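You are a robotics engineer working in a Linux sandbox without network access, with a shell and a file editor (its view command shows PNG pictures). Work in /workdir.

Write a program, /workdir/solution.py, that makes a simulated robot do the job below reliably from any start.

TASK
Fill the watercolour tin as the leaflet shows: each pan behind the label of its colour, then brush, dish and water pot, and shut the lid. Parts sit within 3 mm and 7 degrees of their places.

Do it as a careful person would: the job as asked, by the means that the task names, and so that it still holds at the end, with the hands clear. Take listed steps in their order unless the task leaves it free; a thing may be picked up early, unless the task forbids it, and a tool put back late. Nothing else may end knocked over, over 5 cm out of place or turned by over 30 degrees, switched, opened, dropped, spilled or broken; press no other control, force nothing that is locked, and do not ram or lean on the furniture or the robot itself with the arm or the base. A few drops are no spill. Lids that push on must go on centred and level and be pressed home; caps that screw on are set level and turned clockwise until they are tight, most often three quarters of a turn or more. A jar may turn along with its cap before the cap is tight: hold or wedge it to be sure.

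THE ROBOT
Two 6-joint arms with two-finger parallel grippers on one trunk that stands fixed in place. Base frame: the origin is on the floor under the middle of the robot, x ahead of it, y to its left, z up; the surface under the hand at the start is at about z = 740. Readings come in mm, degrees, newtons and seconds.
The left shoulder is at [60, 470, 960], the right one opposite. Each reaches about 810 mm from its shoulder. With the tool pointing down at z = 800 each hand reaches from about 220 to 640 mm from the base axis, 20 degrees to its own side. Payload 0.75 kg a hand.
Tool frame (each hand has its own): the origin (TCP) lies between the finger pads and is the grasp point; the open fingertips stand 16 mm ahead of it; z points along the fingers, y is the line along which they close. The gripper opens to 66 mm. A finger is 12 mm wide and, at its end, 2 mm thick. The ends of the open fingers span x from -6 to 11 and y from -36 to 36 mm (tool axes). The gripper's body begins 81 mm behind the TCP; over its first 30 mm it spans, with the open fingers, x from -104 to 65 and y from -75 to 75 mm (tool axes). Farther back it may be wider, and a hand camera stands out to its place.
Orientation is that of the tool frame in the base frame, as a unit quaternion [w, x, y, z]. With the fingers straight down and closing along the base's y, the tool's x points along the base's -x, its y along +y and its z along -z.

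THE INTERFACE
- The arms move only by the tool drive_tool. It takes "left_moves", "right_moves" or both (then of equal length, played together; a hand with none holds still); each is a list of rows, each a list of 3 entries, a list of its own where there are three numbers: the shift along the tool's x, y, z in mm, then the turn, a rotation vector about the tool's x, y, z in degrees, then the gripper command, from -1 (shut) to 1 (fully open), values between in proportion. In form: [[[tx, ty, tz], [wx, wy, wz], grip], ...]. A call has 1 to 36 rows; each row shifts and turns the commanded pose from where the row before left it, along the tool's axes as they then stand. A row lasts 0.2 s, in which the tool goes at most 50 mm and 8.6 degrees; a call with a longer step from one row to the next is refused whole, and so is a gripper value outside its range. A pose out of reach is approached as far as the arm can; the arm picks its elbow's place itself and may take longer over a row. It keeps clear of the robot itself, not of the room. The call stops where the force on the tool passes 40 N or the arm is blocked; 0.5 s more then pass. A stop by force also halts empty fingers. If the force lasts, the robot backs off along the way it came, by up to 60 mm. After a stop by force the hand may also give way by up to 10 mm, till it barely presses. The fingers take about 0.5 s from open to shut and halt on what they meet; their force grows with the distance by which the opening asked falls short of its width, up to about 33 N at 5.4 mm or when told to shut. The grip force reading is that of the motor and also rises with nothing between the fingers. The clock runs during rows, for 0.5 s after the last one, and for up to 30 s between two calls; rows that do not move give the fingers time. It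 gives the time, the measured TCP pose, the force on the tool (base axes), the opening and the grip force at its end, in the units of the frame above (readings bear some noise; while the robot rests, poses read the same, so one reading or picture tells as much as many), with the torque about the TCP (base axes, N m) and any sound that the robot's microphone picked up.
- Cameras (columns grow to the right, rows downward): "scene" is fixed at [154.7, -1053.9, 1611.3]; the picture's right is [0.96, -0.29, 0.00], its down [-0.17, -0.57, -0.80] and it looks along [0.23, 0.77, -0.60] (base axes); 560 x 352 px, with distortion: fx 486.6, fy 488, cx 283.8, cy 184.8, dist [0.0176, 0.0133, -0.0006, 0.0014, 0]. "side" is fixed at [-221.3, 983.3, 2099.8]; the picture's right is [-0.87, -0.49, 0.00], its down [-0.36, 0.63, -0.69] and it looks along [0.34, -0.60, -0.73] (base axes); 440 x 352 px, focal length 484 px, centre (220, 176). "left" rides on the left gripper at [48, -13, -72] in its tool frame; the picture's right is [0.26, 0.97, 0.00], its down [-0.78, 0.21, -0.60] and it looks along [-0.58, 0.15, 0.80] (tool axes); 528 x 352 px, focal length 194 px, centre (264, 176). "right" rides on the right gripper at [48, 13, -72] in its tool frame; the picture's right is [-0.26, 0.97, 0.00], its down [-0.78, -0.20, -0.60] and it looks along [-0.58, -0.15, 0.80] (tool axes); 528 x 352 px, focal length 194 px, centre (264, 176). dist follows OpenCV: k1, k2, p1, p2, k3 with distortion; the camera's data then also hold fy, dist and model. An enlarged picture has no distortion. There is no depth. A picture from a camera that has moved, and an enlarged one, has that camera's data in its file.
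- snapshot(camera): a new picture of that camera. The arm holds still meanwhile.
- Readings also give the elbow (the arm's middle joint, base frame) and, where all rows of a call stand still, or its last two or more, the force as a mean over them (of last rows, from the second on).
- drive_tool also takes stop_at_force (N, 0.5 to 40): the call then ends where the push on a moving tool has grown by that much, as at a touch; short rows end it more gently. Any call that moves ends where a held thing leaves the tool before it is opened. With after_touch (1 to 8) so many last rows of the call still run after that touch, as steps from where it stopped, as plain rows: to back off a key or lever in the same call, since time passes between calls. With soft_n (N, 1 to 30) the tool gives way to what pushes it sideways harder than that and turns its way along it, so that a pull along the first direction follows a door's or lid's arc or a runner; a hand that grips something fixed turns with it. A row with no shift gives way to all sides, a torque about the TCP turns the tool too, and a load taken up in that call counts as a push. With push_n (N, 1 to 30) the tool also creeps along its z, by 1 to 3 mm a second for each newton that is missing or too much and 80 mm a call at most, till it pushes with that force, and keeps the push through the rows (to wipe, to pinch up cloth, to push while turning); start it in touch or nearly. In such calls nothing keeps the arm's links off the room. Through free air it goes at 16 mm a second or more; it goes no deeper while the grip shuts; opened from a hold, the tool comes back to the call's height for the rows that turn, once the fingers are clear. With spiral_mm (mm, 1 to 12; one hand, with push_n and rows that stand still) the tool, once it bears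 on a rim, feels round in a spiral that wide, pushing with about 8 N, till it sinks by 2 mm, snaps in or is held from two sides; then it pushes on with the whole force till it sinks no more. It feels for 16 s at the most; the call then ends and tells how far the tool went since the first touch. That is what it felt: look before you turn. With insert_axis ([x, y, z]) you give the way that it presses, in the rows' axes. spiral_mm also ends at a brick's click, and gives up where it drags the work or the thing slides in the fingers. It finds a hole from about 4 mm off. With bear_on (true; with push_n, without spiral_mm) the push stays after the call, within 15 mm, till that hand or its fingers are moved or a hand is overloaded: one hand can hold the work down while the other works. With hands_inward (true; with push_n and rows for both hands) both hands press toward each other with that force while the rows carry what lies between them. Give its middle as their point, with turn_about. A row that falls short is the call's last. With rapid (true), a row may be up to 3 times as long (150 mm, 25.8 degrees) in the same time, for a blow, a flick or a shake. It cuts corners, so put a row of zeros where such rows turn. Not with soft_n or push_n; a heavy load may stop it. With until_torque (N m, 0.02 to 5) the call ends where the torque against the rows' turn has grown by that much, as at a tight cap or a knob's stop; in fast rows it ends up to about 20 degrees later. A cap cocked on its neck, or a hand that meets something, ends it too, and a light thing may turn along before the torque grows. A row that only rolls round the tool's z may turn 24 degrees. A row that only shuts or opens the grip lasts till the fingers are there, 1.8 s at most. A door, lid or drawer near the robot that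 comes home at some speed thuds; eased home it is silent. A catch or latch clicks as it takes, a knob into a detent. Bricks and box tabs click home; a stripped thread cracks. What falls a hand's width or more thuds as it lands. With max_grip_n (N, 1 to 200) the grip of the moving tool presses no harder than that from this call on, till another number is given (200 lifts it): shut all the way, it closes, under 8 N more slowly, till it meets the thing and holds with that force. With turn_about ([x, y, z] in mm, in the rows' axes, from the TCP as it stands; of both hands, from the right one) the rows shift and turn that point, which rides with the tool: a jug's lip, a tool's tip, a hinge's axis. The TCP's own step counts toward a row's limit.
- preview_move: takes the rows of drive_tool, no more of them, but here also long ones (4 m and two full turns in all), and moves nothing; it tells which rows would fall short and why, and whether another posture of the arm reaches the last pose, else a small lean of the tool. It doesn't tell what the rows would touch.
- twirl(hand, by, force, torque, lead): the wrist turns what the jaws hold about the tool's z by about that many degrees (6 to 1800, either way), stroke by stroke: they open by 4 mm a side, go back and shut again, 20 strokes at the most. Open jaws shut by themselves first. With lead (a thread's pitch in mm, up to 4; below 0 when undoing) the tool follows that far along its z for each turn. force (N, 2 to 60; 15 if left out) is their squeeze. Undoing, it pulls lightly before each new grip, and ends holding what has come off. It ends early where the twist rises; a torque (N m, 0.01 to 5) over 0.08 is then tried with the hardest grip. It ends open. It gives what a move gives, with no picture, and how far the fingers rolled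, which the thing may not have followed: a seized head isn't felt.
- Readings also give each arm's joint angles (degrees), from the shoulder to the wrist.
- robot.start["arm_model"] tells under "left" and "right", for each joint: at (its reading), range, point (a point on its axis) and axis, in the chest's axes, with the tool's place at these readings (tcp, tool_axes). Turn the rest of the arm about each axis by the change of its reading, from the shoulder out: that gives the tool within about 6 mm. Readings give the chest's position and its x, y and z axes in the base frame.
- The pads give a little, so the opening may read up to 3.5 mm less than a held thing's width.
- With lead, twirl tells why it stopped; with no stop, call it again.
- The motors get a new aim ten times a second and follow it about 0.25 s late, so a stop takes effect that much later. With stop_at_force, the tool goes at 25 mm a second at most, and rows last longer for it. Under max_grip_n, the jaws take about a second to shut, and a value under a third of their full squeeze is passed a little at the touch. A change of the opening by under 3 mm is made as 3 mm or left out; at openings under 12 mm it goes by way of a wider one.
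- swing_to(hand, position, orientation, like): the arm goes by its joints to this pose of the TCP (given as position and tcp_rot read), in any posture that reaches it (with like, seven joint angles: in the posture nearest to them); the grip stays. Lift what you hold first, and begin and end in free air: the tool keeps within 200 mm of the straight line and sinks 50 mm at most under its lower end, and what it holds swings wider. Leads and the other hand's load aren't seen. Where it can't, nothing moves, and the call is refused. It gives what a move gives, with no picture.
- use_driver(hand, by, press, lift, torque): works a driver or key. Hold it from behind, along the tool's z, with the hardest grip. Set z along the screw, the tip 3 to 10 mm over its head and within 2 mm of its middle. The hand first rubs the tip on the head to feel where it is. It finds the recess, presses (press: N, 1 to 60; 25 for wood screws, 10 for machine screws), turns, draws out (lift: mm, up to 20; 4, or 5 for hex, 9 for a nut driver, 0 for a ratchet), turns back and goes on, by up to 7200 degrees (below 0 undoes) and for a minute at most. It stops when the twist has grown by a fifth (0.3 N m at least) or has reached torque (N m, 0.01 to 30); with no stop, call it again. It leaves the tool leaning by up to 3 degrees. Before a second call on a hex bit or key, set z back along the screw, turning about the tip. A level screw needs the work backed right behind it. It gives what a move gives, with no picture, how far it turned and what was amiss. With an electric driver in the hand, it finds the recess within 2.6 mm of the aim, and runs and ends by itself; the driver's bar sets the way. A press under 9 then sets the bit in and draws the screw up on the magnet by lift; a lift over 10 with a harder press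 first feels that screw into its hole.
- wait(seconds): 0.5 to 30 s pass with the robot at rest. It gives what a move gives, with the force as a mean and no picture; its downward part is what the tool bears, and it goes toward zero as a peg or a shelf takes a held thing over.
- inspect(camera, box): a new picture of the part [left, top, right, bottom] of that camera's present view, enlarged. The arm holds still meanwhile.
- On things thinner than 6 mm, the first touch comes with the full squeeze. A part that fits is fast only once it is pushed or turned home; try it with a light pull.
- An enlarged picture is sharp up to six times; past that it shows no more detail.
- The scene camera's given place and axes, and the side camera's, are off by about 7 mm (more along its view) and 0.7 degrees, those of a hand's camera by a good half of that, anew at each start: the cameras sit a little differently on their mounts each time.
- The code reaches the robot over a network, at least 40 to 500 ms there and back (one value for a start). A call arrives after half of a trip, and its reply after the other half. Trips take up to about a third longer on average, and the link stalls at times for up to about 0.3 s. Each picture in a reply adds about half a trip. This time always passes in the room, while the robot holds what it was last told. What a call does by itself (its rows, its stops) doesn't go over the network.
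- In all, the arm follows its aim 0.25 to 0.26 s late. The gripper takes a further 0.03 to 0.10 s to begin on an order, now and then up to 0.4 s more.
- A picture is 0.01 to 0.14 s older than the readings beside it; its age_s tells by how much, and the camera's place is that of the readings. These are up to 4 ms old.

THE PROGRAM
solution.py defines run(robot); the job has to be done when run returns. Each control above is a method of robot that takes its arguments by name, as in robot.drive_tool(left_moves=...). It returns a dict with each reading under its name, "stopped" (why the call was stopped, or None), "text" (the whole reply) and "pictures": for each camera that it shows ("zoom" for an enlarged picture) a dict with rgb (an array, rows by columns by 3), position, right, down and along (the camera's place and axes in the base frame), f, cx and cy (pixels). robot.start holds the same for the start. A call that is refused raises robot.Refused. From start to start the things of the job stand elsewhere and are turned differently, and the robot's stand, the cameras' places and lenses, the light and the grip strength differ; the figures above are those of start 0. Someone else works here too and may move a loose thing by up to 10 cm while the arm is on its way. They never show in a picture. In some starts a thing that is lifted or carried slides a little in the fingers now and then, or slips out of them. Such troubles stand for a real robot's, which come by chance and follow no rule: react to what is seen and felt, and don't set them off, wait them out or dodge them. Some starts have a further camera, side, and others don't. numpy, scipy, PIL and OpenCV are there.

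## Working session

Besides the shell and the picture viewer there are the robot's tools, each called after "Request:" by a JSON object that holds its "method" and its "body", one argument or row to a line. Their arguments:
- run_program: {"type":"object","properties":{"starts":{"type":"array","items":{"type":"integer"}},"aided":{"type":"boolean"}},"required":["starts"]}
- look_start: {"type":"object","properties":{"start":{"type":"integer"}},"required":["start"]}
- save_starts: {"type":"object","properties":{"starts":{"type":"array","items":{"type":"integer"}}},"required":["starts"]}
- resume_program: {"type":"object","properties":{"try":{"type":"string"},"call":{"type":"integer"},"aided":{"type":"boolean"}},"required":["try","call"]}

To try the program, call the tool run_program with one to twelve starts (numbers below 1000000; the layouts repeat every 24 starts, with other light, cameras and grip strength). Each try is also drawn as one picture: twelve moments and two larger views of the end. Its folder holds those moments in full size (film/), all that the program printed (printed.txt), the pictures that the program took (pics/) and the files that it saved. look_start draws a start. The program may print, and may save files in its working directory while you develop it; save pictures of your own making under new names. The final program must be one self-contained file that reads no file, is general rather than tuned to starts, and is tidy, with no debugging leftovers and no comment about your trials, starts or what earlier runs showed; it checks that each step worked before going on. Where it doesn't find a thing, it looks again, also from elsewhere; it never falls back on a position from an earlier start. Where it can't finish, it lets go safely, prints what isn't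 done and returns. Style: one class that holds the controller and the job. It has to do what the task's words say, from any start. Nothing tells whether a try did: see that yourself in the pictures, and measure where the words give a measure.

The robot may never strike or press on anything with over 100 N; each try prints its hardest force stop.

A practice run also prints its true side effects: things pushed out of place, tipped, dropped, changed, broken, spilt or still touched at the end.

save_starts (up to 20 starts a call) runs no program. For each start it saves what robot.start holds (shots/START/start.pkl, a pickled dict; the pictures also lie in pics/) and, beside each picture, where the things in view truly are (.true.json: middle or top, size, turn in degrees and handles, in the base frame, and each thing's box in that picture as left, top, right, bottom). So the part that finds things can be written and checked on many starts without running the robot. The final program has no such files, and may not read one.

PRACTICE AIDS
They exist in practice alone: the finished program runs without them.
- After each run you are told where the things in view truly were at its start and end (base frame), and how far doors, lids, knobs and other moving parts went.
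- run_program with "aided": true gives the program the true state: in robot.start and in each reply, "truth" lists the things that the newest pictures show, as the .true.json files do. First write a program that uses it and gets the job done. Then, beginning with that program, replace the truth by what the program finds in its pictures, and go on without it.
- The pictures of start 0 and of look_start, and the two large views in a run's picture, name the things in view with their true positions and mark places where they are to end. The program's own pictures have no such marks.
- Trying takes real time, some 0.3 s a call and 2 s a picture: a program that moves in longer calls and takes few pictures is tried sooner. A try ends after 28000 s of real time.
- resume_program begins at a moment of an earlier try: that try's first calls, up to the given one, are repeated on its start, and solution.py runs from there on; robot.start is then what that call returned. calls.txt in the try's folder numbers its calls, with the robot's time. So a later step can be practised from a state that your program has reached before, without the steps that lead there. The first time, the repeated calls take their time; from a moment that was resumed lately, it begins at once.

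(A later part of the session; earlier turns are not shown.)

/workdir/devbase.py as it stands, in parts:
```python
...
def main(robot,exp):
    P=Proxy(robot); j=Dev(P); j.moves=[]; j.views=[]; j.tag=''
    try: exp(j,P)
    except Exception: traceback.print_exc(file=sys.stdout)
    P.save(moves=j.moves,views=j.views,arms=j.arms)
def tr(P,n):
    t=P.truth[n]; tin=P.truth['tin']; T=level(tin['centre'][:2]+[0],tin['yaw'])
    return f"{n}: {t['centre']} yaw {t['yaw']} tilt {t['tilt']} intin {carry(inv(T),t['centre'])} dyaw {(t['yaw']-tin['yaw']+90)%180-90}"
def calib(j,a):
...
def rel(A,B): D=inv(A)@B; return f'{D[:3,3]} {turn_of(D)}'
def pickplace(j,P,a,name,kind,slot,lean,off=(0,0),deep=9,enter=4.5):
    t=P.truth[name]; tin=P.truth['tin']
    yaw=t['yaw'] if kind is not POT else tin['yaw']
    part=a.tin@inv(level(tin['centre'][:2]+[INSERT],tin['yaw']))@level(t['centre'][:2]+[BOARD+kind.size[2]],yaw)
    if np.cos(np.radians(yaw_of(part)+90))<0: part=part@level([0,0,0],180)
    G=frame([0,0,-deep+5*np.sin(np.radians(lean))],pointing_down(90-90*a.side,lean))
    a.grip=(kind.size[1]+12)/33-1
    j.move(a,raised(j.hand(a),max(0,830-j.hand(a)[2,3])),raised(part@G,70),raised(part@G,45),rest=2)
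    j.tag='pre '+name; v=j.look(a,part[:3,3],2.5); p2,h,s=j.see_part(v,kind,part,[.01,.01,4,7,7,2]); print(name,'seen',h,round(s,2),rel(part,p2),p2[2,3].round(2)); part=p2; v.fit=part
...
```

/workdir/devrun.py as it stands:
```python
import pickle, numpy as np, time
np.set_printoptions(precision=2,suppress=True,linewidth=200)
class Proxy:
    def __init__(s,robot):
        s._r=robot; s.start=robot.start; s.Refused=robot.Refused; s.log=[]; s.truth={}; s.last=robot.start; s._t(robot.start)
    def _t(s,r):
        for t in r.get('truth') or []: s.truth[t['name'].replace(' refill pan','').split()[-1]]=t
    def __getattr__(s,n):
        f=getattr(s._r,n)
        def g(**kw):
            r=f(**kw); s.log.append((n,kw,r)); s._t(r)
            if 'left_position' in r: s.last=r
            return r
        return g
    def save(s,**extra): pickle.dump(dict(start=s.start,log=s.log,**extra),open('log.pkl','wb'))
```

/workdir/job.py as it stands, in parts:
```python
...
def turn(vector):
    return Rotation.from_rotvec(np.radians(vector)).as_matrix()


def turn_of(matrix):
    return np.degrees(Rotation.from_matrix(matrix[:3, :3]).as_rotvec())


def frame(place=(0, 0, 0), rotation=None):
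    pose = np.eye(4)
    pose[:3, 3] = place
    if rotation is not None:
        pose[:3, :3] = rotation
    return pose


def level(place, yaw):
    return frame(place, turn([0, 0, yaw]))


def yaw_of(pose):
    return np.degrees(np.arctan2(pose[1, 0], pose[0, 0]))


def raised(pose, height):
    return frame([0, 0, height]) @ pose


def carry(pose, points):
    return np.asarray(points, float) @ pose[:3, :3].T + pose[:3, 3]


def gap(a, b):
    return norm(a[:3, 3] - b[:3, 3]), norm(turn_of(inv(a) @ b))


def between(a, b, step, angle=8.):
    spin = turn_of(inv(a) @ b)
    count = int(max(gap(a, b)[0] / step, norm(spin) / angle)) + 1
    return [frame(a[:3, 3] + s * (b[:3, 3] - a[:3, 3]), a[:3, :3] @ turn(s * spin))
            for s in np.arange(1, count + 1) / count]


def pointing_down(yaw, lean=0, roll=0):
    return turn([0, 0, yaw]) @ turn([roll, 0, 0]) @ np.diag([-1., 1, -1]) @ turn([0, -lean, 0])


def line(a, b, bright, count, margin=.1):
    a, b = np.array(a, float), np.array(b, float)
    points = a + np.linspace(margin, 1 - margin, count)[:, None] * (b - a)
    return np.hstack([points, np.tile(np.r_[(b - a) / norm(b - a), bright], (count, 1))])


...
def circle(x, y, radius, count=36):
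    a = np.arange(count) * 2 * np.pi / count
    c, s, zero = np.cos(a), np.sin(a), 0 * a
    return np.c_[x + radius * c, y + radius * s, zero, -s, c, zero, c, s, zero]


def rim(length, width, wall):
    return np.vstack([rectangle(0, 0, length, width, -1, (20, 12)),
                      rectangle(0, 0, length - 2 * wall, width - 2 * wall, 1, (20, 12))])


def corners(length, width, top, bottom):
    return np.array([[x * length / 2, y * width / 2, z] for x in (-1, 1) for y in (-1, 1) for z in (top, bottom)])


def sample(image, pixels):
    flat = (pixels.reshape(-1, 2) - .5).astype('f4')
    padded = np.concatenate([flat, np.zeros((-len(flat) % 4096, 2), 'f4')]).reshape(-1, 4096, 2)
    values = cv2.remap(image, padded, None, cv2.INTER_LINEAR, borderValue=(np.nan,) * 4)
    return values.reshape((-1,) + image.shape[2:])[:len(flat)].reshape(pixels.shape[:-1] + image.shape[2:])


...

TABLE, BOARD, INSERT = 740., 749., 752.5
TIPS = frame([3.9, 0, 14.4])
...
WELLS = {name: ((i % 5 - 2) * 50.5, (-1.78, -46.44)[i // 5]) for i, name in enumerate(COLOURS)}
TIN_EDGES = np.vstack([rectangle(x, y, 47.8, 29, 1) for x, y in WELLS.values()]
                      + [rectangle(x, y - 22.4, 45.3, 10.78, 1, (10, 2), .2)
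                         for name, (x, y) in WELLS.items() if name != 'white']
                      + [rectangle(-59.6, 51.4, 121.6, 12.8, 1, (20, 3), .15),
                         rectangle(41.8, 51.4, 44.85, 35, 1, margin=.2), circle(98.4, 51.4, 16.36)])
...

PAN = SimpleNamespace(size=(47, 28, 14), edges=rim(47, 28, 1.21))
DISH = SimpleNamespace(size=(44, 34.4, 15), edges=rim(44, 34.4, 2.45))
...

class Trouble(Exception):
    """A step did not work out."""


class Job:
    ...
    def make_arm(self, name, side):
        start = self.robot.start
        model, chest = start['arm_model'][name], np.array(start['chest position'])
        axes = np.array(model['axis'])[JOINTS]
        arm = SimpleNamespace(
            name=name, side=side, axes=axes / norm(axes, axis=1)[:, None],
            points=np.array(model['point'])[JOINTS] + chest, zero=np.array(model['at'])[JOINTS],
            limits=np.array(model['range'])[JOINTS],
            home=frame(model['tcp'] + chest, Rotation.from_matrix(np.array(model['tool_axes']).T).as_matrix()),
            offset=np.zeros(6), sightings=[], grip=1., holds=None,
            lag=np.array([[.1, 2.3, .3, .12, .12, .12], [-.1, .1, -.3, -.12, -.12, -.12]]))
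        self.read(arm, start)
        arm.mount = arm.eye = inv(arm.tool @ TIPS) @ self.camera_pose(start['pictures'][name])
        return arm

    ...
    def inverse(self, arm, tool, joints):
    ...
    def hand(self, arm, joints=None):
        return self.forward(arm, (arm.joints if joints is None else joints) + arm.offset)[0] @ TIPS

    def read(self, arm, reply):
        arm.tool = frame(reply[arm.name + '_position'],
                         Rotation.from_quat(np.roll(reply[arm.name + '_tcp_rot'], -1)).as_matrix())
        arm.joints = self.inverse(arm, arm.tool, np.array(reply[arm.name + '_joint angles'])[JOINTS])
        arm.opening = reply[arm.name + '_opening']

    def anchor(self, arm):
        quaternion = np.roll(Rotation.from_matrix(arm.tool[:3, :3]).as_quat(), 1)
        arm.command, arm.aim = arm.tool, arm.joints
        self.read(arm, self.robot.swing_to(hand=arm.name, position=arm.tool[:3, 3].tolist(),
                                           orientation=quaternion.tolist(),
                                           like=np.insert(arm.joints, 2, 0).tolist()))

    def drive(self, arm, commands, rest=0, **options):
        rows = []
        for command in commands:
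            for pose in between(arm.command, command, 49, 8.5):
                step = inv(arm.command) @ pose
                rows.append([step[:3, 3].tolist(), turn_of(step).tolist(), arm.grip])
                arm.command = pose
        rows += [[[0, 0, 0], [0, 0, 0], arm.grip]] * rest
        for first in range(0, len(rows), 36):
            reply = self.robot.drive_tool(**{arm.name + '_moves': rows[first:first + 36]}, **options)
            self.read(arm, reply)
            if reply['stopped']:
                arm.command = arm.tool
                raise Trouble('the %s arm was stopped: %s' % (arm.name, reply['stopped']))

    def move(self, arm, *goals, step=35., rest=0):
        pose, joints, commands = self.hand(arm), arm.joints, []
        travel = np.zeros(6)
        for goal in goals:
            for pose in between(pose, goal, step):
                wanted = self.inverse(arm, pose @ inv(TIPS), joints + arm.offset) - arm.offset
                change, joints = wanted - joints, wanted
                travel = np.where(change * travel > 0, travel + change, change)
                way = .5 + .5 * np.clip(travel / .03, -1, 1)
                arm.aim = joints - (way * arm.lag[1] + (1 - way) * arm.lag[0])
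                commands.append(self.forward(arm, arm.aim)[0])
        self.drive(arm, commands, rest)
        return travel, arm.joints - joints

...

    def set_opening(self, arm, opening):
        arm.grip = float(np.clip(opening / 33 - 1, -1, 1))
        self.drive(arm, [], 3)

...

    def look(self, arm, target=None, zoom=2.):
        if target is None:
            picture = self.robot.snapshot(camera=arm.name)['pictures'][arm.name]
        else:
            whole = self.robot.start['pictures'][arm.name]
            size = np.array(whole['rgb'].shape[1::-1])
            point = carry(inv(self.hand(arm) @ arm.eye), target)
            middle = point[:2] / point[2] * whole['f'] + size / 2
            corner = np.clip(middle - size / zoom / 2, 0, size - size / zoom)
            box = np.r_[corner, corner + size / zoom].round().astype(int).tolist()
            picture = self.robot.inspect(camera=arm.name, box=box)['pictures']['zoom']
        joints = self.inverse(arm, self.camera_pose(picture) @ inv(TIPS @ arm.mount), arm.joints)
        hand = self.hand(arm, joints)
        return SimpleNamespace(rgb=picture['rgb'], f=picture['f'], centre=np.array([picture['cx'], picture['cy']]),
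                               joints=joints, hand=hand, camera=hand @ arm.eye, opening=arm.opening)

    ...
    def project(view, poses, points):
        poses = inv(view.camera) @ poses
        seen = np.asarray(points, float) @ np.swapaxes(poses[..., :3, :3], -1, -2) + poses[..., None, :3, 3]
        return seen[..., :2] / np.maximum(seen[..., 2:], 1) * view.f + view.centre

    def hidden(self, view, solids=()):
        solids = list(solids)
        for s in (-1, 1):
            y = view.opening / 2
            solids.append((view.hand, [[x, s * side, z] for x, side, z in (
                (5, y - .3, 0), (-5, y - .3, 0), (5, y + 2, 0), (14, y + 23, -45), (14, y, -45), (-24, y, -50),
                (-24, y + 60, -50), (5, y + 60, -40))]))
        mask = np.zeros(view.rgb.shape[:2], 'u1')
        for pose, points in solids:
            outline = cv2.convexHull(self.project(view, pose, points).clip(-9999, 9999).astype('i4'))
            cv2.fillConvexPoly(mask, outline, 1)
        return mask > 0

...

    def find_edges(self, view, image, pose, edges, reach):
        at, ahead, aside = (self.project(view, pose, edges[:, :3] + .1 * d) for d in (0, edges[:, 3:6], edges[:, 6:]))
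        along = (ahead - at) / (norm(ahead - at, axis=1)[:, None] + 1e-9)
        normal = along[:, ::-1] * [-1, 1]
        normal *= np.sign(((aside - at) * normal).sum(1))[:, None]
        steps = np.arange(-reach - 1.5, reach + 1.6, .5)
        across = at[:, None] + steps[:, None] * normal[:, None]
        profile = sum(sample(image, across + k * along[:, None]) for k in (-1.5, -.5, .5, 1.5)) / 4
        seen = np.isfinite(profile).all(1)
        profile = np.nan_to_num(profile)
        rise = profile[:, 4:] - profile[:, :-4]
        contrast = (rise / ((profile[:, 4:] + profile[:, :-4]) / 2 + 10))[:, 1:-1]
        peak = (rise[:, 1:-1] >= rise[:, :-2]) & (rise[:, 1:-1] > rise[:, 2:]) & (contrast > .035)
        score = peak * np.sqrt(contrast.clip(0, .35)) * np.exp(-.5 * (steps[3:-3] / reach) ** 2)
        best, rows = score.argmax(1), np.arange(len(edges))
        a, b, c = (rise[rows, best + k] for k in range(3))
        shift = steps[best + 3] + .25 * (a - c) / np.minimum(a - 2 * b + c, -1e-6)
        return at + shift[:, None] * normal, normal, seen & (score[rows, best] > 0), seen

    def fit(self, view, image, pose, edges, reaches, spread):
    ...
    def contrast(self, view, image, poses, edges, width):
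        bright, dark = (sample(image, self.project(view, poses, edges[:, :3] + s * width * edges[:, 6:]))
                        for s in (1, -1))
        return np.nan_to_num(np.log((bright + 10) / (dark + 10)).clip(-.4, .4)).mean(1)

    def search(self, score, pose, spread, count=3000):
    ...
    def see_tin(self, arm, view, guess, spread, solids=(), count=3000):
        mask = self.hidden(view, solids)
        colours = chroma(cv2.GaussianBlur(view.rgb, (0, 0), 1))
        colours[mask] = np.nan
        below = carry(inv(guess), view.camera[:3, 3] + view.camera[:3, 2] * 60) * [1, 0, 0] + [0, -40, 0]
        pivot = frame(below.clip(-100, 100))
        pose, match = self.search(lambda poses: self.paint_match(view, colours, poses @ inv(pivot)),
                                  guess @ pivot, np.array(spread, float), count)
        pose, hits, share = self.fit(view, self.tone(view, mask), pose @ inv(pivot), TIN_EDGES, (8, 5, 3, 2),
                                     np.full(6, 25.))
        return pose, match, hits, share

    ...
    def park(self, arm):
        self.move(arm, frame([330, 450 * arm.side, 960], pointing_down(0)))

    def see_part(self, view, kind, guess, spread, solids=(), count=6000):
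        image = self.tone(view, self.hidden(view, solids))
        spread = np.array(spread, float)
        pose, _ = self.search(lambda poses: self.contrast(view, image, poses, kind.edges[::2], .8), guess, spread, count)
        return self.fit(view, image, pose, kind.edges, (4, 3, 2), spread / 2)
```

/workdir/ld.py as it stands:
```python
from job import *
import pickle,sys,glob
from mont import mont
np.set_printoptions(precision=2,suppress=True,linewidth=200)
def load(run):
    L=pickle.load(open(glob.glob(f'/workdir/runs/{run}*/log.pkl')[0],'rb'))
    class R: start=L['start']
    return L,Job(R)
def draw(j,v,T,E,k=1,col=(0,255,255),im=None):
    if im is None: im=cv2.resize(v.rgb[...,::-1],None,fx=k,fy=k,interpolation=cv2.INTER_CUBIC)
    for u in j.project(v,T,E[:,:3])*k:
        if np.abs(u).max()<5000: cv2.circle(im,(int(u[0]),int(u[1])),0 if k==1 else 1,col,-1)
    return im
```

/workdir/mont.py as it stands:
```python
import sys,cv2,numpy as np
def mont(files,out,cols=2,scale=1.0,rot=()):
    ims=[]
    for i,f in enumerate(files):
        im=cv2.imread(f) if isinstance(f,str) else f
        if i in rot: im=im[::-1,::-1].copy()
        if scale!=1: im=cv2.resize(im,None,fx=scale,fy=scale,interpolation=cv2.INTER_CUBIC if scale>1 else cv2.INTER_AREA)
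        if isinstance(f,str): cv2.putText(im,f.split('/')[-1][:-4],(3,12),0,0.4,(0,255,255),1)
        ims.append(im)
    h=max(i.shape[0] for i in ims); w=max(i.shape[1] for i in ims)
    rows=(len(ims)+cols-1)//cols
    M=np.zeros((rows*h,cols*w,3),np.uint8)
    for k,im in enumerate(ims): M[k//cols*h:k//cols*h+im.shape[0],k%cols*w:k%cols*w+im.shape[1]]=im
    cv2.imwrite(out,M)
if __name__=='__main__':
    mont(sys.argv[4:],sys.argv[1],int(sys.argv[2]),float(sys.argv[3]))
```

View /workdir/pics/m.png

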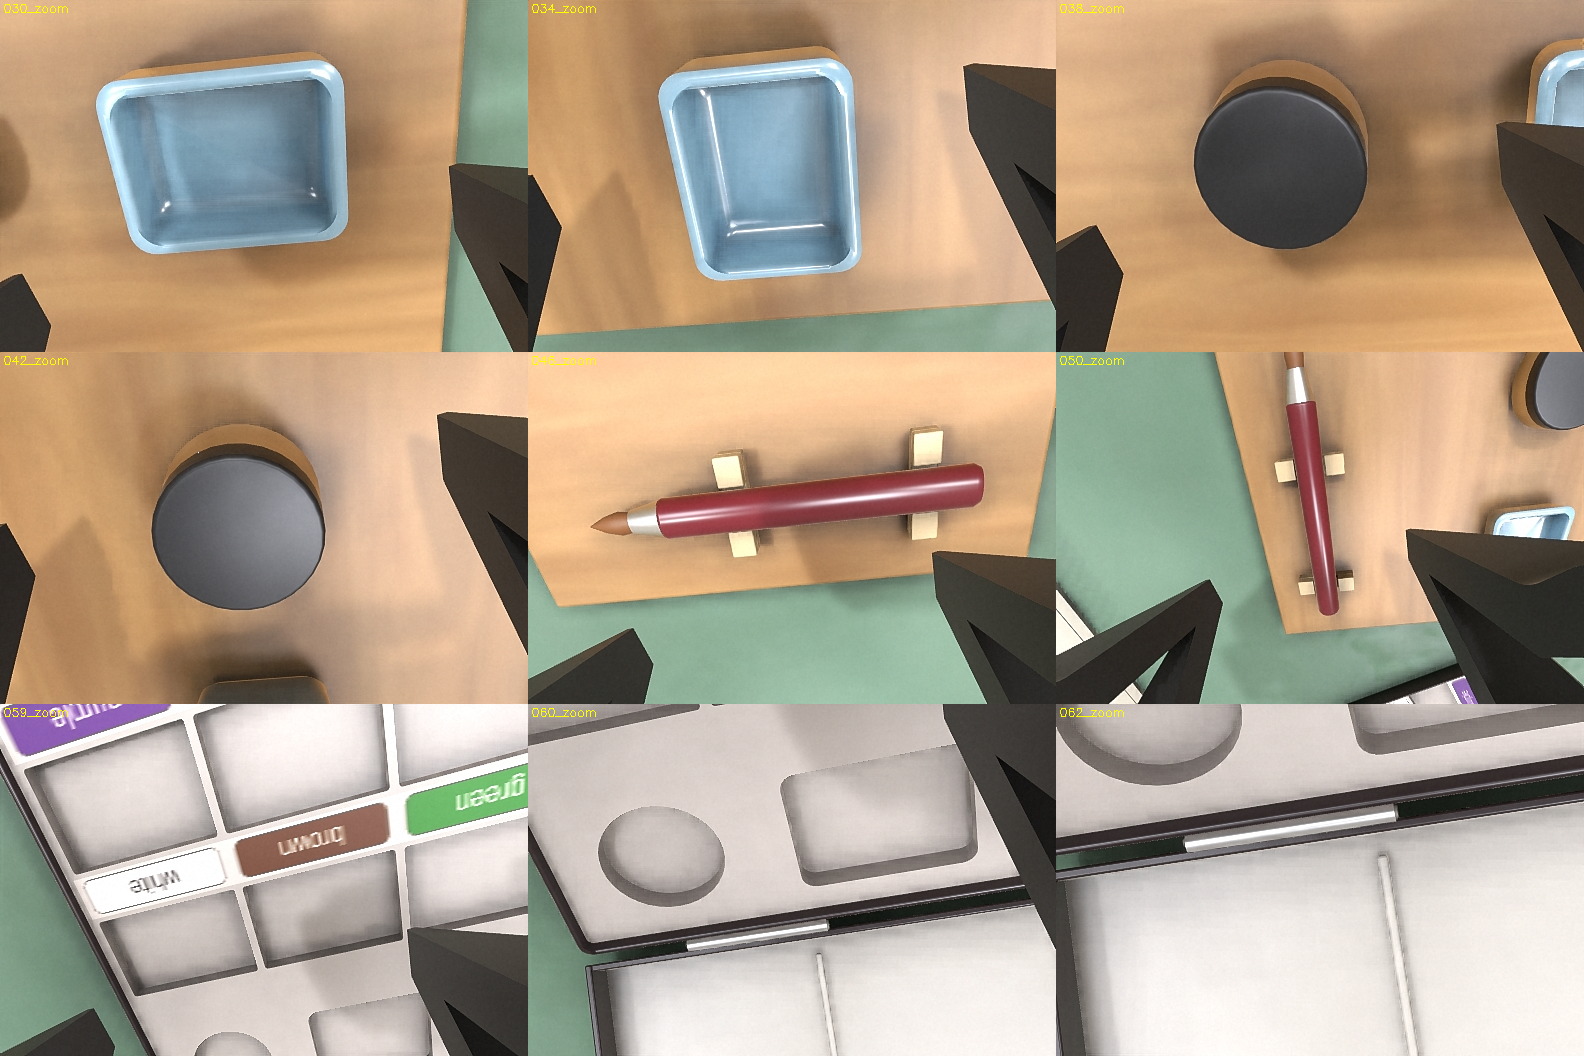

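```bash
cd /workdir; python - <<'E'
s=open('job.py').read()
s=s.replace("TABLE, BOARD, INSERT = 740., 749., 752.5","TABLE, BOARD, INSERT = 740., 749., 750.3")
a=s.index("PAN = SimpleNamespace"); b=s.index("class Trouble(")
s=s[:a]+'''

def pot_edges(eye):
    edges = circle(0, 0, 16, 96)
    edges[edges[:, 6:8] @ eye[:2] > 16, 2] = -5
    return edges


def brush_edges(eye):
    around = np.arctan2(eye[1], eye[2] + 6)
    edges = []
    for s in (-1, 1):
        out = np.array([0, s * np.cos(around), -s * np.sin(around)])
        edges.append(line(6 * out + [-60, 0, -6], 6 * out + [36, 0, -6], out, 48, .04))
    a = around + np.linspace(-.9, .9, 14)
    c, s, zero = np.cos(a), np.sin(a), 0 * a
    for x, radius, bright in ((36, 4.8, 1), (-59.5, 5.5, -1)):
        edges.append(np.c_[zero + x, radius * s, radius * c - 6, zero, c, -s, zero + bright, zero, zero])
    return np.vstack(edges)


PAN = SimpleNamespace(size=(47, 28, 14), edges=lambda eye: rim(47, 28, 1.21))
DISH = SimpleNamespace(size=(44, 34.4, 15), edges=lambda eye: rim(44, 34.4, 2.45))
POT = SimpleNamespace(size=(32, 32, 19), edges=pot_edges)
BRUSH = SimpleNamespace(size=(120, 12, 12), edges=brush_edges)


'''+s[b:]
s=s.replace('''            lag=np.array([[.1, 2.3, .3, .12, .12, .12], [-.1, .1, -.3, -.12, -.12, -.12]]))''','''            lag=np.array([[.1, 1., .85, .12, .2, .2], [-.1, -.3, -.15, -.12, -.2, -.2]]))''')
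a=s.index("    def move("); b=s.index("    def set_opening(")
s=s[:a]+'''    def aim(self, arm, joints, way):
        wrist = carry(self.forward(arm, joints)[0], [0, 0, -200]) - arm.points[1]
        backward, forward = arm.lag + np.outer([.0029, .0013], [0, norm(wrist[:2]), 0, 0, 0, 0])
        return self.forward(arm, joints - (backward + forward) / 2 - way * (forward - backward) / 2)[0]

    def move(self, arm, *goals, step=35.):
        pose, joints, commands = self.hand(arm), arm.joints, []
        for goal in goals:
            for pose in between(pose, goal, step):
                wanted = self.inverse(arm, pose @ inv(TIPS), joints + arm.offset) - arm.offset
                way, joints = np.clip((wanted - joints) / .2, -1, 1), wanted
                commands.append(self.aim(arm, joints, way))
        self.drive(arm, commands + [commands[-1], self.aim(arm, joints, 0)])

    def ease(self, arm, goal, learn=.3):
        joints = self.inverse(arm, goal @ inv(TIPS), arm.joints + arm.offset) - arm.offset
        way = np.clip((joints - arm.joints) / .04, -1, 1)
        start, end = arm.command, self.aim(arm, joints, way)
        count = 7 + int(gap(start, end)[0] / 15)
        shares = 1 - (1 - np.arange(1, count + 2).clip(0, count) / count) ** 2.5
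        self.drive(arm, [blend(start, end, s) for s in shares] + [self.aim(arm, joints, 0)])
        moved = np.flatnonzero(np.abs(way) == 1)
        arm.lag[(way[moved] > 0).astype(int), moved] += learn * (arm.joints - joints)[moved].clip(-.6, .6)
        return (self.hand(arm) - goal)[:3, 3]

'''+s[b:]
s=s.replace('''def between(a, b, step, angle=8.):
    spin = turn_of(inv(a) @ b)
    count = int(max(gap(a, b)[0] / step, norm(spin) / angle)) + 1
    return [frame(a[:3, 3] + s * (b[:3, 3] - a[:3, 3]), a[:3, :3] @ turn(s * spin))
            for s in np.arange(1, count + 1) / count]
''','''def blend(a, b, share):
    return frame(a[:3, 3] + share * (b[:3, 3] - a[:3, 3]), a[:3, :3] @ turn(share * turn_of(inv(a) @ b)))


def between(a, b, step, angle=8.):
    count = int(max(np.array(gap(a, b)) / [step, angle])) + 1
    return [blend(a, b, (k + 1) / count) for k in range(count)]
''')
s=s.replace("arm.command, arm.aim = arm.tool, arm.joints","arm.command = arm.tool")
a=s.index("    def hidden("); b=s.index("    def find_edges(")
s=s[:a]+'''    def hidden(self, view, solids=(), holding=False):
        solids, y = list(solids), view.opening / 2
        for s in (-1, 1):
            if not holding or s * carry(inv(view.hand), view.camera[:3, 3])[1] > y:
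                solids.append((view.hand, [[x, s * (y + out), z] for x, out, z in (
                    (5, 0, 0), (-5, 0, 0), (5, 2, 0), (14, 23, -45), (14, 0, -45), (-24, 0, -50), (-24, 60, -50),
                    (5, 60, -40))]))
        mask = np.zeros(view.rgb.shape[:2], 'u1')
        for pose, points in solids:
            outline = cv2.convexHull(self.project(view, pose, points).clip(-9999, 9999).astype('i4'))
            cv2.fillConvexPoly(mask, outline, 1)
        return mask > 0

    @staticmethod
    def tone(view, pick=np.min):
        return cv2.GaussianBlur(pick(view.rgb, 2).astype('f4'), (0, 0), .7)

    def in_sight(self, view, mask, pose, edges):
        return edges[sample(mask.astype('f4'), self.project(view, pose, edges[:, :3])) == 0]

'''+s[b:]
s=s.replace('''        pose, hits, share = self.fit(view, self.tone(view, mask), pose @ inv(pivot), TIN_EDGES, (8, 5, 3, 2),
                                     np.full(6, 25.))''','''        pose = pose @ inv(pivot)
        edges = self.in_sight(view, cv2.dilate(mask.astype('u1'), np.ones((7, 7))), pose, TIN_EDGES)
        pose, hits, share = self.fit(view, self.tone(view), pose, edges, (8, 5, 3, 2), np.full(6, 25.))''')
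a=s.index("    def see_part(")
s=s[:a]+'''    def see_part(self, view, kind, guess, spread, solids=(), holding=False, count=6000):
        image, mask, spread = self.tone(view), self.hidden(view, solids, holding), np.array(spread, float)
        edges = kind.edges(carry(inv(guess), view.camera[:3, 3]))
        masked = np.where(mask, np.nan, image)
        pose, _ = self.search(lambda poses: self.contrast(view, masked, poses, edges[::2], .6), guess, spread, count)
        return self.fit(view, image, pose, self.in_sight(view, mask, pose, edges), (4, 3, 2), spread / 2)
'''
open('job.py','w').write(s)
s=open('devbase.py').read()
a=s.index("    def move("); b=s.index("    def look(")
s=s[:a]+'''    def ease(s,arm,g,*a,**k):
        q=arm.joints.copy(); e=super().ease(arm,g,*a,**k); s.moves.append((arm.name,q,arm.joints.copy(),g,e,arm.lag.copy(),len(s.robot.log))); return e
'''+s[b:]
s=s.replace(',rest=2','').replace(',rest=1','')
a=s.index("def pickplace")
s=s[:a]+'''def pickplace(j,P,a,name,kind,slot,lean,off=(0,0),deep=8,enter=6.5,roll=0):
    t=P.truth[name]; tin=P.truth['tin']
    yaw=tin['yaw'] if kind is POT else t['yaw']-90 if kind is BRUSH else t['yaw']
    part=a.tin@inv(level(tin['centre'][:2]+[INSERT],tin['yaw']))@level(t['centre'][:2]+[766 if kind is BRUSH else BOARD+kind.size[2]],yaw)
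    if np.cos(np.radians(yaw_of(part)+90))<0: part=part@level([0,0,0],180)
    G=frame([-3*(kind is BRUSH),0,-deep+5*np.sin(np.radians(lean))],pointing_down(90-90*a.side,lean))
    a.grip=(kind.size[1]+14)/33-1
    j.move(a,raised(j.hand(a),max(0,830-j.hand(a)[2,3])),raised(part@G,70),raised(part@G,45))
    j.tag='pre '+name; v=j.look(a,part[:3,3],2.5 if kind is not BRUSH else 1.5); p2,h,s=j.see_part(v,kind,part,[.01,.01,4*(kind is not POT)+.01,7,7,2]); print(name,'seen',h,round(s,2),rel(part,p2),p2[2,3].round(2)); part=p2; v.fit=part; v.kind=kind
    print(' ease',j.ease(a,raised(part@G,14)))
    z=2 if kind is not BRUSH else 1.5
    v=j.look(a,part[:3,3],z); p2,h,s=j.see_part(v,kind,part,[.01,.01,1*(kind is not POT)+.01,1.5,1.5,1]); print(' seen',h,round(s,2),rel(part,p2),p2[2,3].round(2)); part=p2; v.fit=part; v.kind=kind
    print(' ease',j.ease(a,part@G))
    hold=inv(j.hand(a))@part
    j.set_opening(a,0); print(' opening',a.opening,'moved',rel(part,j.hand(a)@hold))
    j.move(a,raised(j.hand(a),35),step=15)
    j.tag='held '+name; v=j.look(a,j.hand(a)[:3,3],z); p2,h,s=j.see_part(v,kind,v.hand@hold,[.3,1.5,1*(kind is not POT)+.01,1.5,1.5,1],holding=True); print(' held',h,round(s,2),rel(v.hand@hold,p2),a.opening); hold=inv(v.hand)@p2; v.fit=p2; v.kind=kind
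    if roll: hold=hold@frame([0,0,-6],turn([roll,0,0]))@frame([0,0,6])
    def goal(h): return a.tin@frame([slot[0]+off[0],slot[1]+off[1],kind.size[2]+h])@inv(hold)
    j.move(a,raised(j.hand(a),10),goal(35),goal(25))
    for hh in (10,):
        print(' ease',j.ease(a,goal(hh)))
        j.tag='over '+name; v=j.look(a,j.hand(a)[:3,3],1.5)
        p2,h,s=j.see_part(v,kind,v.hand@hold,[.3,1,.5*(kind is not POT)+.01,1,.5,1],holding=True); print(' held',h,round(s,2),rel(v.hand@hold,p2)); v.fit=p2; v.kind=kind
        sol=[(p2,corners(*kind.size[:2],0,-kind.size[2]))]+[(a.tin@frame([*xy,0]),corners(47,28,8,0)) for xy in j.filled]
        T,m,h,s=j.see_tin(a,v,a.tin,[.5,.5,1,3,3,2],sol); print(' tin',round(m,2),h,round(s,2),rel(a.tin,T)); v.tin=T
        a.tin=T; hold=inv(v.hand)@p2
    print(' ease',j.ease(a,goal(2.5)))
    j.ease(a,goal(-enter),0); print(' down',rel(a.tin@frame([*slot,kind.size[2]]),j.hand(a)@hold))
    j.tag='in '+name; v=j.look(a,j.hand(a)[:3,3],1.5); print(' ',tr(P,name))
    p2,h,s=j.see_part(v,kind,v.hand@hold,[.3,1,.5*(kind is not POT)+.01,1,.5,1],holding=True); T,m,h2,s2=j.see_tin(a,v,a.tin,[.5,.5,1,3,3,2],[(p2,sol[0][1])]+sol[1:]); print(' in',h,round(s,2),h2,rel(T@frame([*slot,kind.size[2]]),p2)); v.fit=p2; v.tin=T; v.kind=kind
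    j.set_opening(a,kind.size[1]+8); j.move(a,raised(j.hand(a),40),step=15)
    j.tag='after '+name; v=j.look(a,carry(a.tin,[*slot,5]),1.5); print(' ',tr(P,name))
    p2,h,s=j.see_part(v,kind,a.tin@frame([*slot,kind.size[2]-5]),[2,2,2,2,2,2]); T,m,h2,s2=j.see_tin(a,v,a.tin,[.5,.5,1,3,3,2],[(p2,corners(*kind.size[:2],0,-7))]+sol[1:]); print(' after',h,round(s,2),h2,rel(T@frame([*slot,kind.size[2]]),p2)); v.fit=p2; v.tin=T; v.kind=kind
    if kind is PAN: j.filled.append(slot)
'''
open('devbase.py','w').write(s)
E
cat > solution.py <<'E'
import sys; sys.path.insert(0,'/workdir')
from devbase import *
def run(robot): main(robot,exp)
def exp(j,P):
    for a in j.arms: j.anchor(a)
    j.park(j.arms[0]); a=j.arms[1]; calib(j,a); j.filled=[]
    pickplace(j,P,a,'green',PAN,WELLS['green'],10)
    pickplace(j,P,a,'brush',BRUSH,(-59.6,51.4),25,deep=10,enter=4)
    pickplace(j,P,a,'dish',DISH,(41.8,51.4),5)
    pickplace(j,P,a,'pot',POT,(98.4,51.4),0,deep=10)
    j.park(a)
E
cat > show.py <<'E'
from ld import *
def show(L,j,idx,cols=3,out='pics/m.png'):
    ims=[]
    for i in idx:
        v=L['views'][i]; im=v.rgb[...,::-1].copy()
        if hasattr(v,'fit'): draw(j,v,v.fit,v.kind.edges(carry(inv(v.fit),v.camera[:3,3]))[::2],im=im)
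        if hasattr(v,'tin'): draw(j,v,v.tin,TIN_EDGES,im=im,col=(0,0,255))
        cv2.putText(im,f'{i} {v.tag}',(4,14),0,.5,(0,255,255)); ims.append(im)
    mont(ims,out,cols)
E
sed -i 's/v.kind=kind/v.kind=name/g' devbase.py; sed -i "s/v.kind.edges/dict(brush=BRUSH,dish=DISH,pot=POT).get(v.kind,PAN).edges/" show.py
```

```text
(no output)
```

Request:
{"method": "run_program", "body": {
  "starts": [9],
  "aided": true
}}

```text
start 9: the program ran to its end; ended at 108 s after 57 calls; force stops 0; side effects: none; picture: runs/015_start9/film.png
truly, at the start (base frame, mm): watercolour tin middle [416.0, -57.0, 747.0], turned -94.0 degrees; teal refill pan middle [371.0, 243.0, 756.0], turned -80.0 degrees; red refill pan middle [387.0, 160.0, 756.0], turned -80.0 degrees; white refill pan middle [432.0, 254.0, 756.0], turned -80.0 degrees; yellow refill pan middle [443.0, 187.0, 756.0], turned 122.0 degrees; brown refill pan middle [493.0, 265.0, 756.0], turned -80.0 degrees; pink refill pan middle [509.0, 183.0, 756.0], turned -80.0 degrees; blue refill pan middle [554.0, 276.0, 756.0], turned -80.0 degrees; orange refill pan middle [569.0, 194.0, 756.0], turned -80.0 degrees; green refill pan middle [379.0, -289.0, 756.0], turned -86.0 degrees; purple refill pan middle [385.0, -373.0, 756.0], turned -86.0 degrees; travel brush middle [567.0, -313.0, 760.0], turned 5.0 degrees; small blue dish middle [461.0, -263.0, 756.0], turned -57.0 degrees; little water pot middle [485.0, -367.0, 758.0], turned 144.0 degrees; pan board middle [470.0, 218.0, 744.0], turned -80.0 degrees; watercolour tin lid middle [561.0, -66.0, 802.0], turned to 135.0 degrees (shut 0.0, open 135.0)
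truly, at the end (base frame, mm): watercolour tin middle [398.0, -13.0, 747.0], turned -82.0 degrees; teal refill pan middle [371.0, 247.0, 756.0], turned -81.0 degrees; red refill pan middle [385.0, 164.0, 756.0], turned -81.0 degrees; white refill pan middle [432.0, 257.0, 756.0], turned -81.0 degrees; yellow refill pan middle [441.0, 190.0, 756.0], turned 121.0 degrees; brown refill pan middle [493.0, 267.0, 756.0], turned -81.0 degrees; pink refill pan middle [507.0, 184.0, 756.0], turned -81.0 degrees; blue refill pan middle [554.0, 277.0, 756.0], turned -81.0 degrees; orange refill pan middle [568.0, 195.0, 756.0], turned -81.0 degrees; green refill pan middle [396.0, -13.0, 751.0], turned -82.0 degrees; purple refill pan middle [386.0, -373.0, 756.0], turned -86.0 degrees; travel brush middle [464.0, 28.0, 756.0], turned 8.0 degrees; small blue dish middle [397.0, -311.0, 756.0], turned -57.0 degrees; little water pot middle [486.0, -367.0, 758.0], turned 144.0 degrees; watercolour tin lid middle [542.0, 8.0, 802.0], turned to 135.0 degrees (shut 0.0, open 135.0); folded yellow t-shirt middle [431.0, 511.0, 792.0], turned -90.0 degrees
truly, parts that move: watercolour tin lid turns from 0 (shut) to 135 (open) degrees: 135 at the start, 135 to 135 on the way, 135 at the end
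-0.58  1.28 -0.57] [ 0.43  0.39 -0.34]
  green: [417.0, -58.0, 757.0] yaw -94.0 tilt 1 intin [  0.93   1.07 757.  ] dyaw 0.0
 in 123 0.96 146 [-0.    2.23 -0.74] [ 0.04  0.1  -0.54]
  green: [416.0, -57.0, 754.0] yaw -94.0 tilt 14 intin [  0.   0. 754.] dyaw 0.0
 after 128 1.0 243 [-0.67 -0.42 -4.18] [14.2   0.48 -0.69]
brush seen 73 0.59 [-2.58 -2.24 -4.52] [-0.    0.01 -0.87] 759.81
 ease [-1.12 -0.33 -0.71]
 seen 92 0.74 [-2.79  0.71 -4.29] [-0.    0.01 -0.44] 755.52
 ease [1.82 1.   2.19]
 opening 10.3 moved [ 0.22 -0.35  0.12] [-0.3  -0.08 -0.27]
 held 76 0.9 [3.11 2.16 5.75] [ 0.35 -3.48 -0.5 ] 10.3
 ease [-0.11  0.22  0.34]
 held 71 0.86 [-1.43  0.38 -2.53] [ 0.01  0.23 -1.24]
 tin 0.32 16 0.16 [-23.37   3.    -1.18] [-0.28 -8.98  9.93]
 ease [ 1.95 -0.04 11.62]
 down [ 0.9   2.29 14.04] [ 1.09  1.34 -0.64]
  brush: [467.0, 29.0, 765.0] yaw -23.0 tilt 87 intin [-31.28  72.05 765.  ] dyaw 59.0
 in 73 0.88 18 [-1.36  2.66 16.67] [ 4.18  1.62 -7.01]
  brush: [464.0, 28.0, 756.0] yaw 8.0 tilt 90 intin [-31.42  71.06 756.  ] dyaw -90.0
 after 114 0.92 34 [ 5.57  0.39 -5.05] [-5.5  -7.51 -0.18]
dish seen 37 0.29 [-11.04   0.08  -6.65] [-0.01 -0.01  2.94] 792.52
 ease [-4.48 -3.99 -1.4 ]
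 seen 11 0.09 [2.53 2.74 0.26] [ 0.01 -0.01 -1.35] 792.85
 ease [-4.15 -2.19 -2.78]
 opening 0.0 moved [0.3  0.26 0.17] [ 0.1   0.06 -0.01]
 held 10 0.12 [-0.81  1.77 -0.8 ] [ 0.21  0.89 -2.  ] 0.0
 ease [-1.29 -2.47  4.5 ]
 held 17 0.2 [ 0.87 -3.23 -1.37] [0.53 2.88 0.05]
 tin 0.13 19 0.21 [ 14.78 -10.33  -5.45] [-8.07 -6.51  6.89]
Traceback (most recent call last):
  File "/workdir/devbase.py", line 11, in main
    try: exp(j,P)
         ~~~^^^^^
  File "solution.py", line 9, in exp
    pickplace(j,P,a,'dish',DISH,(41.8,51.4),5)
    ~~~~~~~~~^^^^^^^^^^^^^^^^^^^^^^^^^^^^^^^^^
  File "/workdir/devbase.py", line 56, in pickplace
    print(' ease',j.ease(a,goal(2.5)))
                  ~~~~~~^^^^^^^^^^^^^
  File "/workdir/devbase.py", line 6, in ease
    q=arm.joints.copy(); e=super().ease(arm,g,*a,**k); s.moves.append((arm.name,q,arm.joints.copy(),g,e,arm.lag.copy(),len(s.robot.log))); return e
                           ~~~~~~~~~~~~^^^^^^^^^^^^^^
  File "/workdir/job.py", line 239, in ease
    joints = self.inverse(arm, goal @ inv(TIPS), arm.joints + arm.offset) - arm.offset
             ~~~~~~~~~~~~^^^^^^^^^^^^^^^^^^^^^^^^^^^^^^^^^^^^^^^^^^^^^^^^
  File "/workdir/job.py", line 191, in inverse
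    raise Trouble('a pose is out of reach')
job.Trouble: a pose is out of reach
```

```bash
cd /workdir; head -16 runs/015_start9/printed.txt; python - <<'E'
from show import *
L,j=load('015'); show(L,j,range(6,18))
for v in L['views']: print(v.tag,v.call,v.truth['tin']['centre'],v.truth['tin']['yaw'],end=' | ')
E
```

```text
right [  0.9    0.41   0.13  -2.75   1.05  -1.99 410.97 -61.75 -93.46  -0.03]
green seen 128 1.0 [-1.65 -1.59 -1.43] [-0.    0.01 -0.43] 761.57
 ease [-0.22 -1.38 -0.27]
 seen 128 1.0 [ 0.37 -0.55  0.63] [-0.01  0.01  0.06] 762.2
 ease [-0.51 -0.32 -0.43]
 opening 27.0 moved [0.11 0.26 0.19] [-0.09  0.08 -0.16]
 held 120 0.94 [-0.87 -0.49 -0.24] [-0.35  0.75  0.09] 27.0
 ease [0.78 0.24 0.59]
 held 118 0.92 [-0.05  0.01 -0.24] [-0.43  0.38  0.31]
 tin 0.85 161 0.98 [-0.13  0.43 -1.19] [-0.22 -0.04  0.  ]
 ease [-0.1   0.01  0.36]
 down [-0.58  1.28 -0.57] [ 0.43  0.39 -0.34]
  green: [417.0, -58.0, 757.0] yaw -94.0 tilt 1 intin [  0.93   1.07 757.  ] dyaw 0.0
 in 123 0.96 146 [-0.    2.23 -0.74] [ 0.04  0.1  -0.54]
  green: [416.0, -57.0, 754.0] yaw -94.0 tilt 14 intin [  0.   0. 754.] dyaw 0.0
 after 128 1.0 243 [-0.67 -0.42 -4.18] [14.2   0.48 -0.69]
eye 5 [416.0, -57.0, 747.0] -94.0 | tin 6 [416.0, -57.0, 747.0] -94.0 | tin 8 [416.0, -57.0, 747.0] -94.0 | tin 10 [416.0, -57.0, 747.0] -94.0 | tin 12 [416.0, -57.0, 747.0] -94.0 | pre green 14 [416.0, -57.0, 747.0] -94.0 | pre green 16 [416.0, -57.0, 747.0] -94.0 | held green 20 [416.0, -57.0, 747.0] -94.0 | over green 23 [416.0, -57.0, 747.0] -94.0 | in green 26 [416.0, -57.0, 747.0] -94.0 | after green 29 [416.0, -57.0, 747.0] -94.0 | pre brush 31 [416.0, -57.0, 747.0] -94.0 | pre brush 33 [416.0, -57.0, 747.0] -94.0 | held brush 37 [416.0, -57.0, 747.0] -94.0 | over brush 40 [399.0, -13.0, 747.0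] -82.0 | in brush 43 [400.0, -12.0, 747.0] -82.0 | after brush 46 [398.0, -13.0, 747.0] -82.0 | pre dish 48 [398.0, -13.0, 747.0] -82.0 | pre dish 50 [398.0, -13.0, 747.0] -82.0 | held dish 54 [398.0, -13.0, 747.0] -82.0 | over dish 57 [398.0, -13.0, 747.0] -82.0 | 
```

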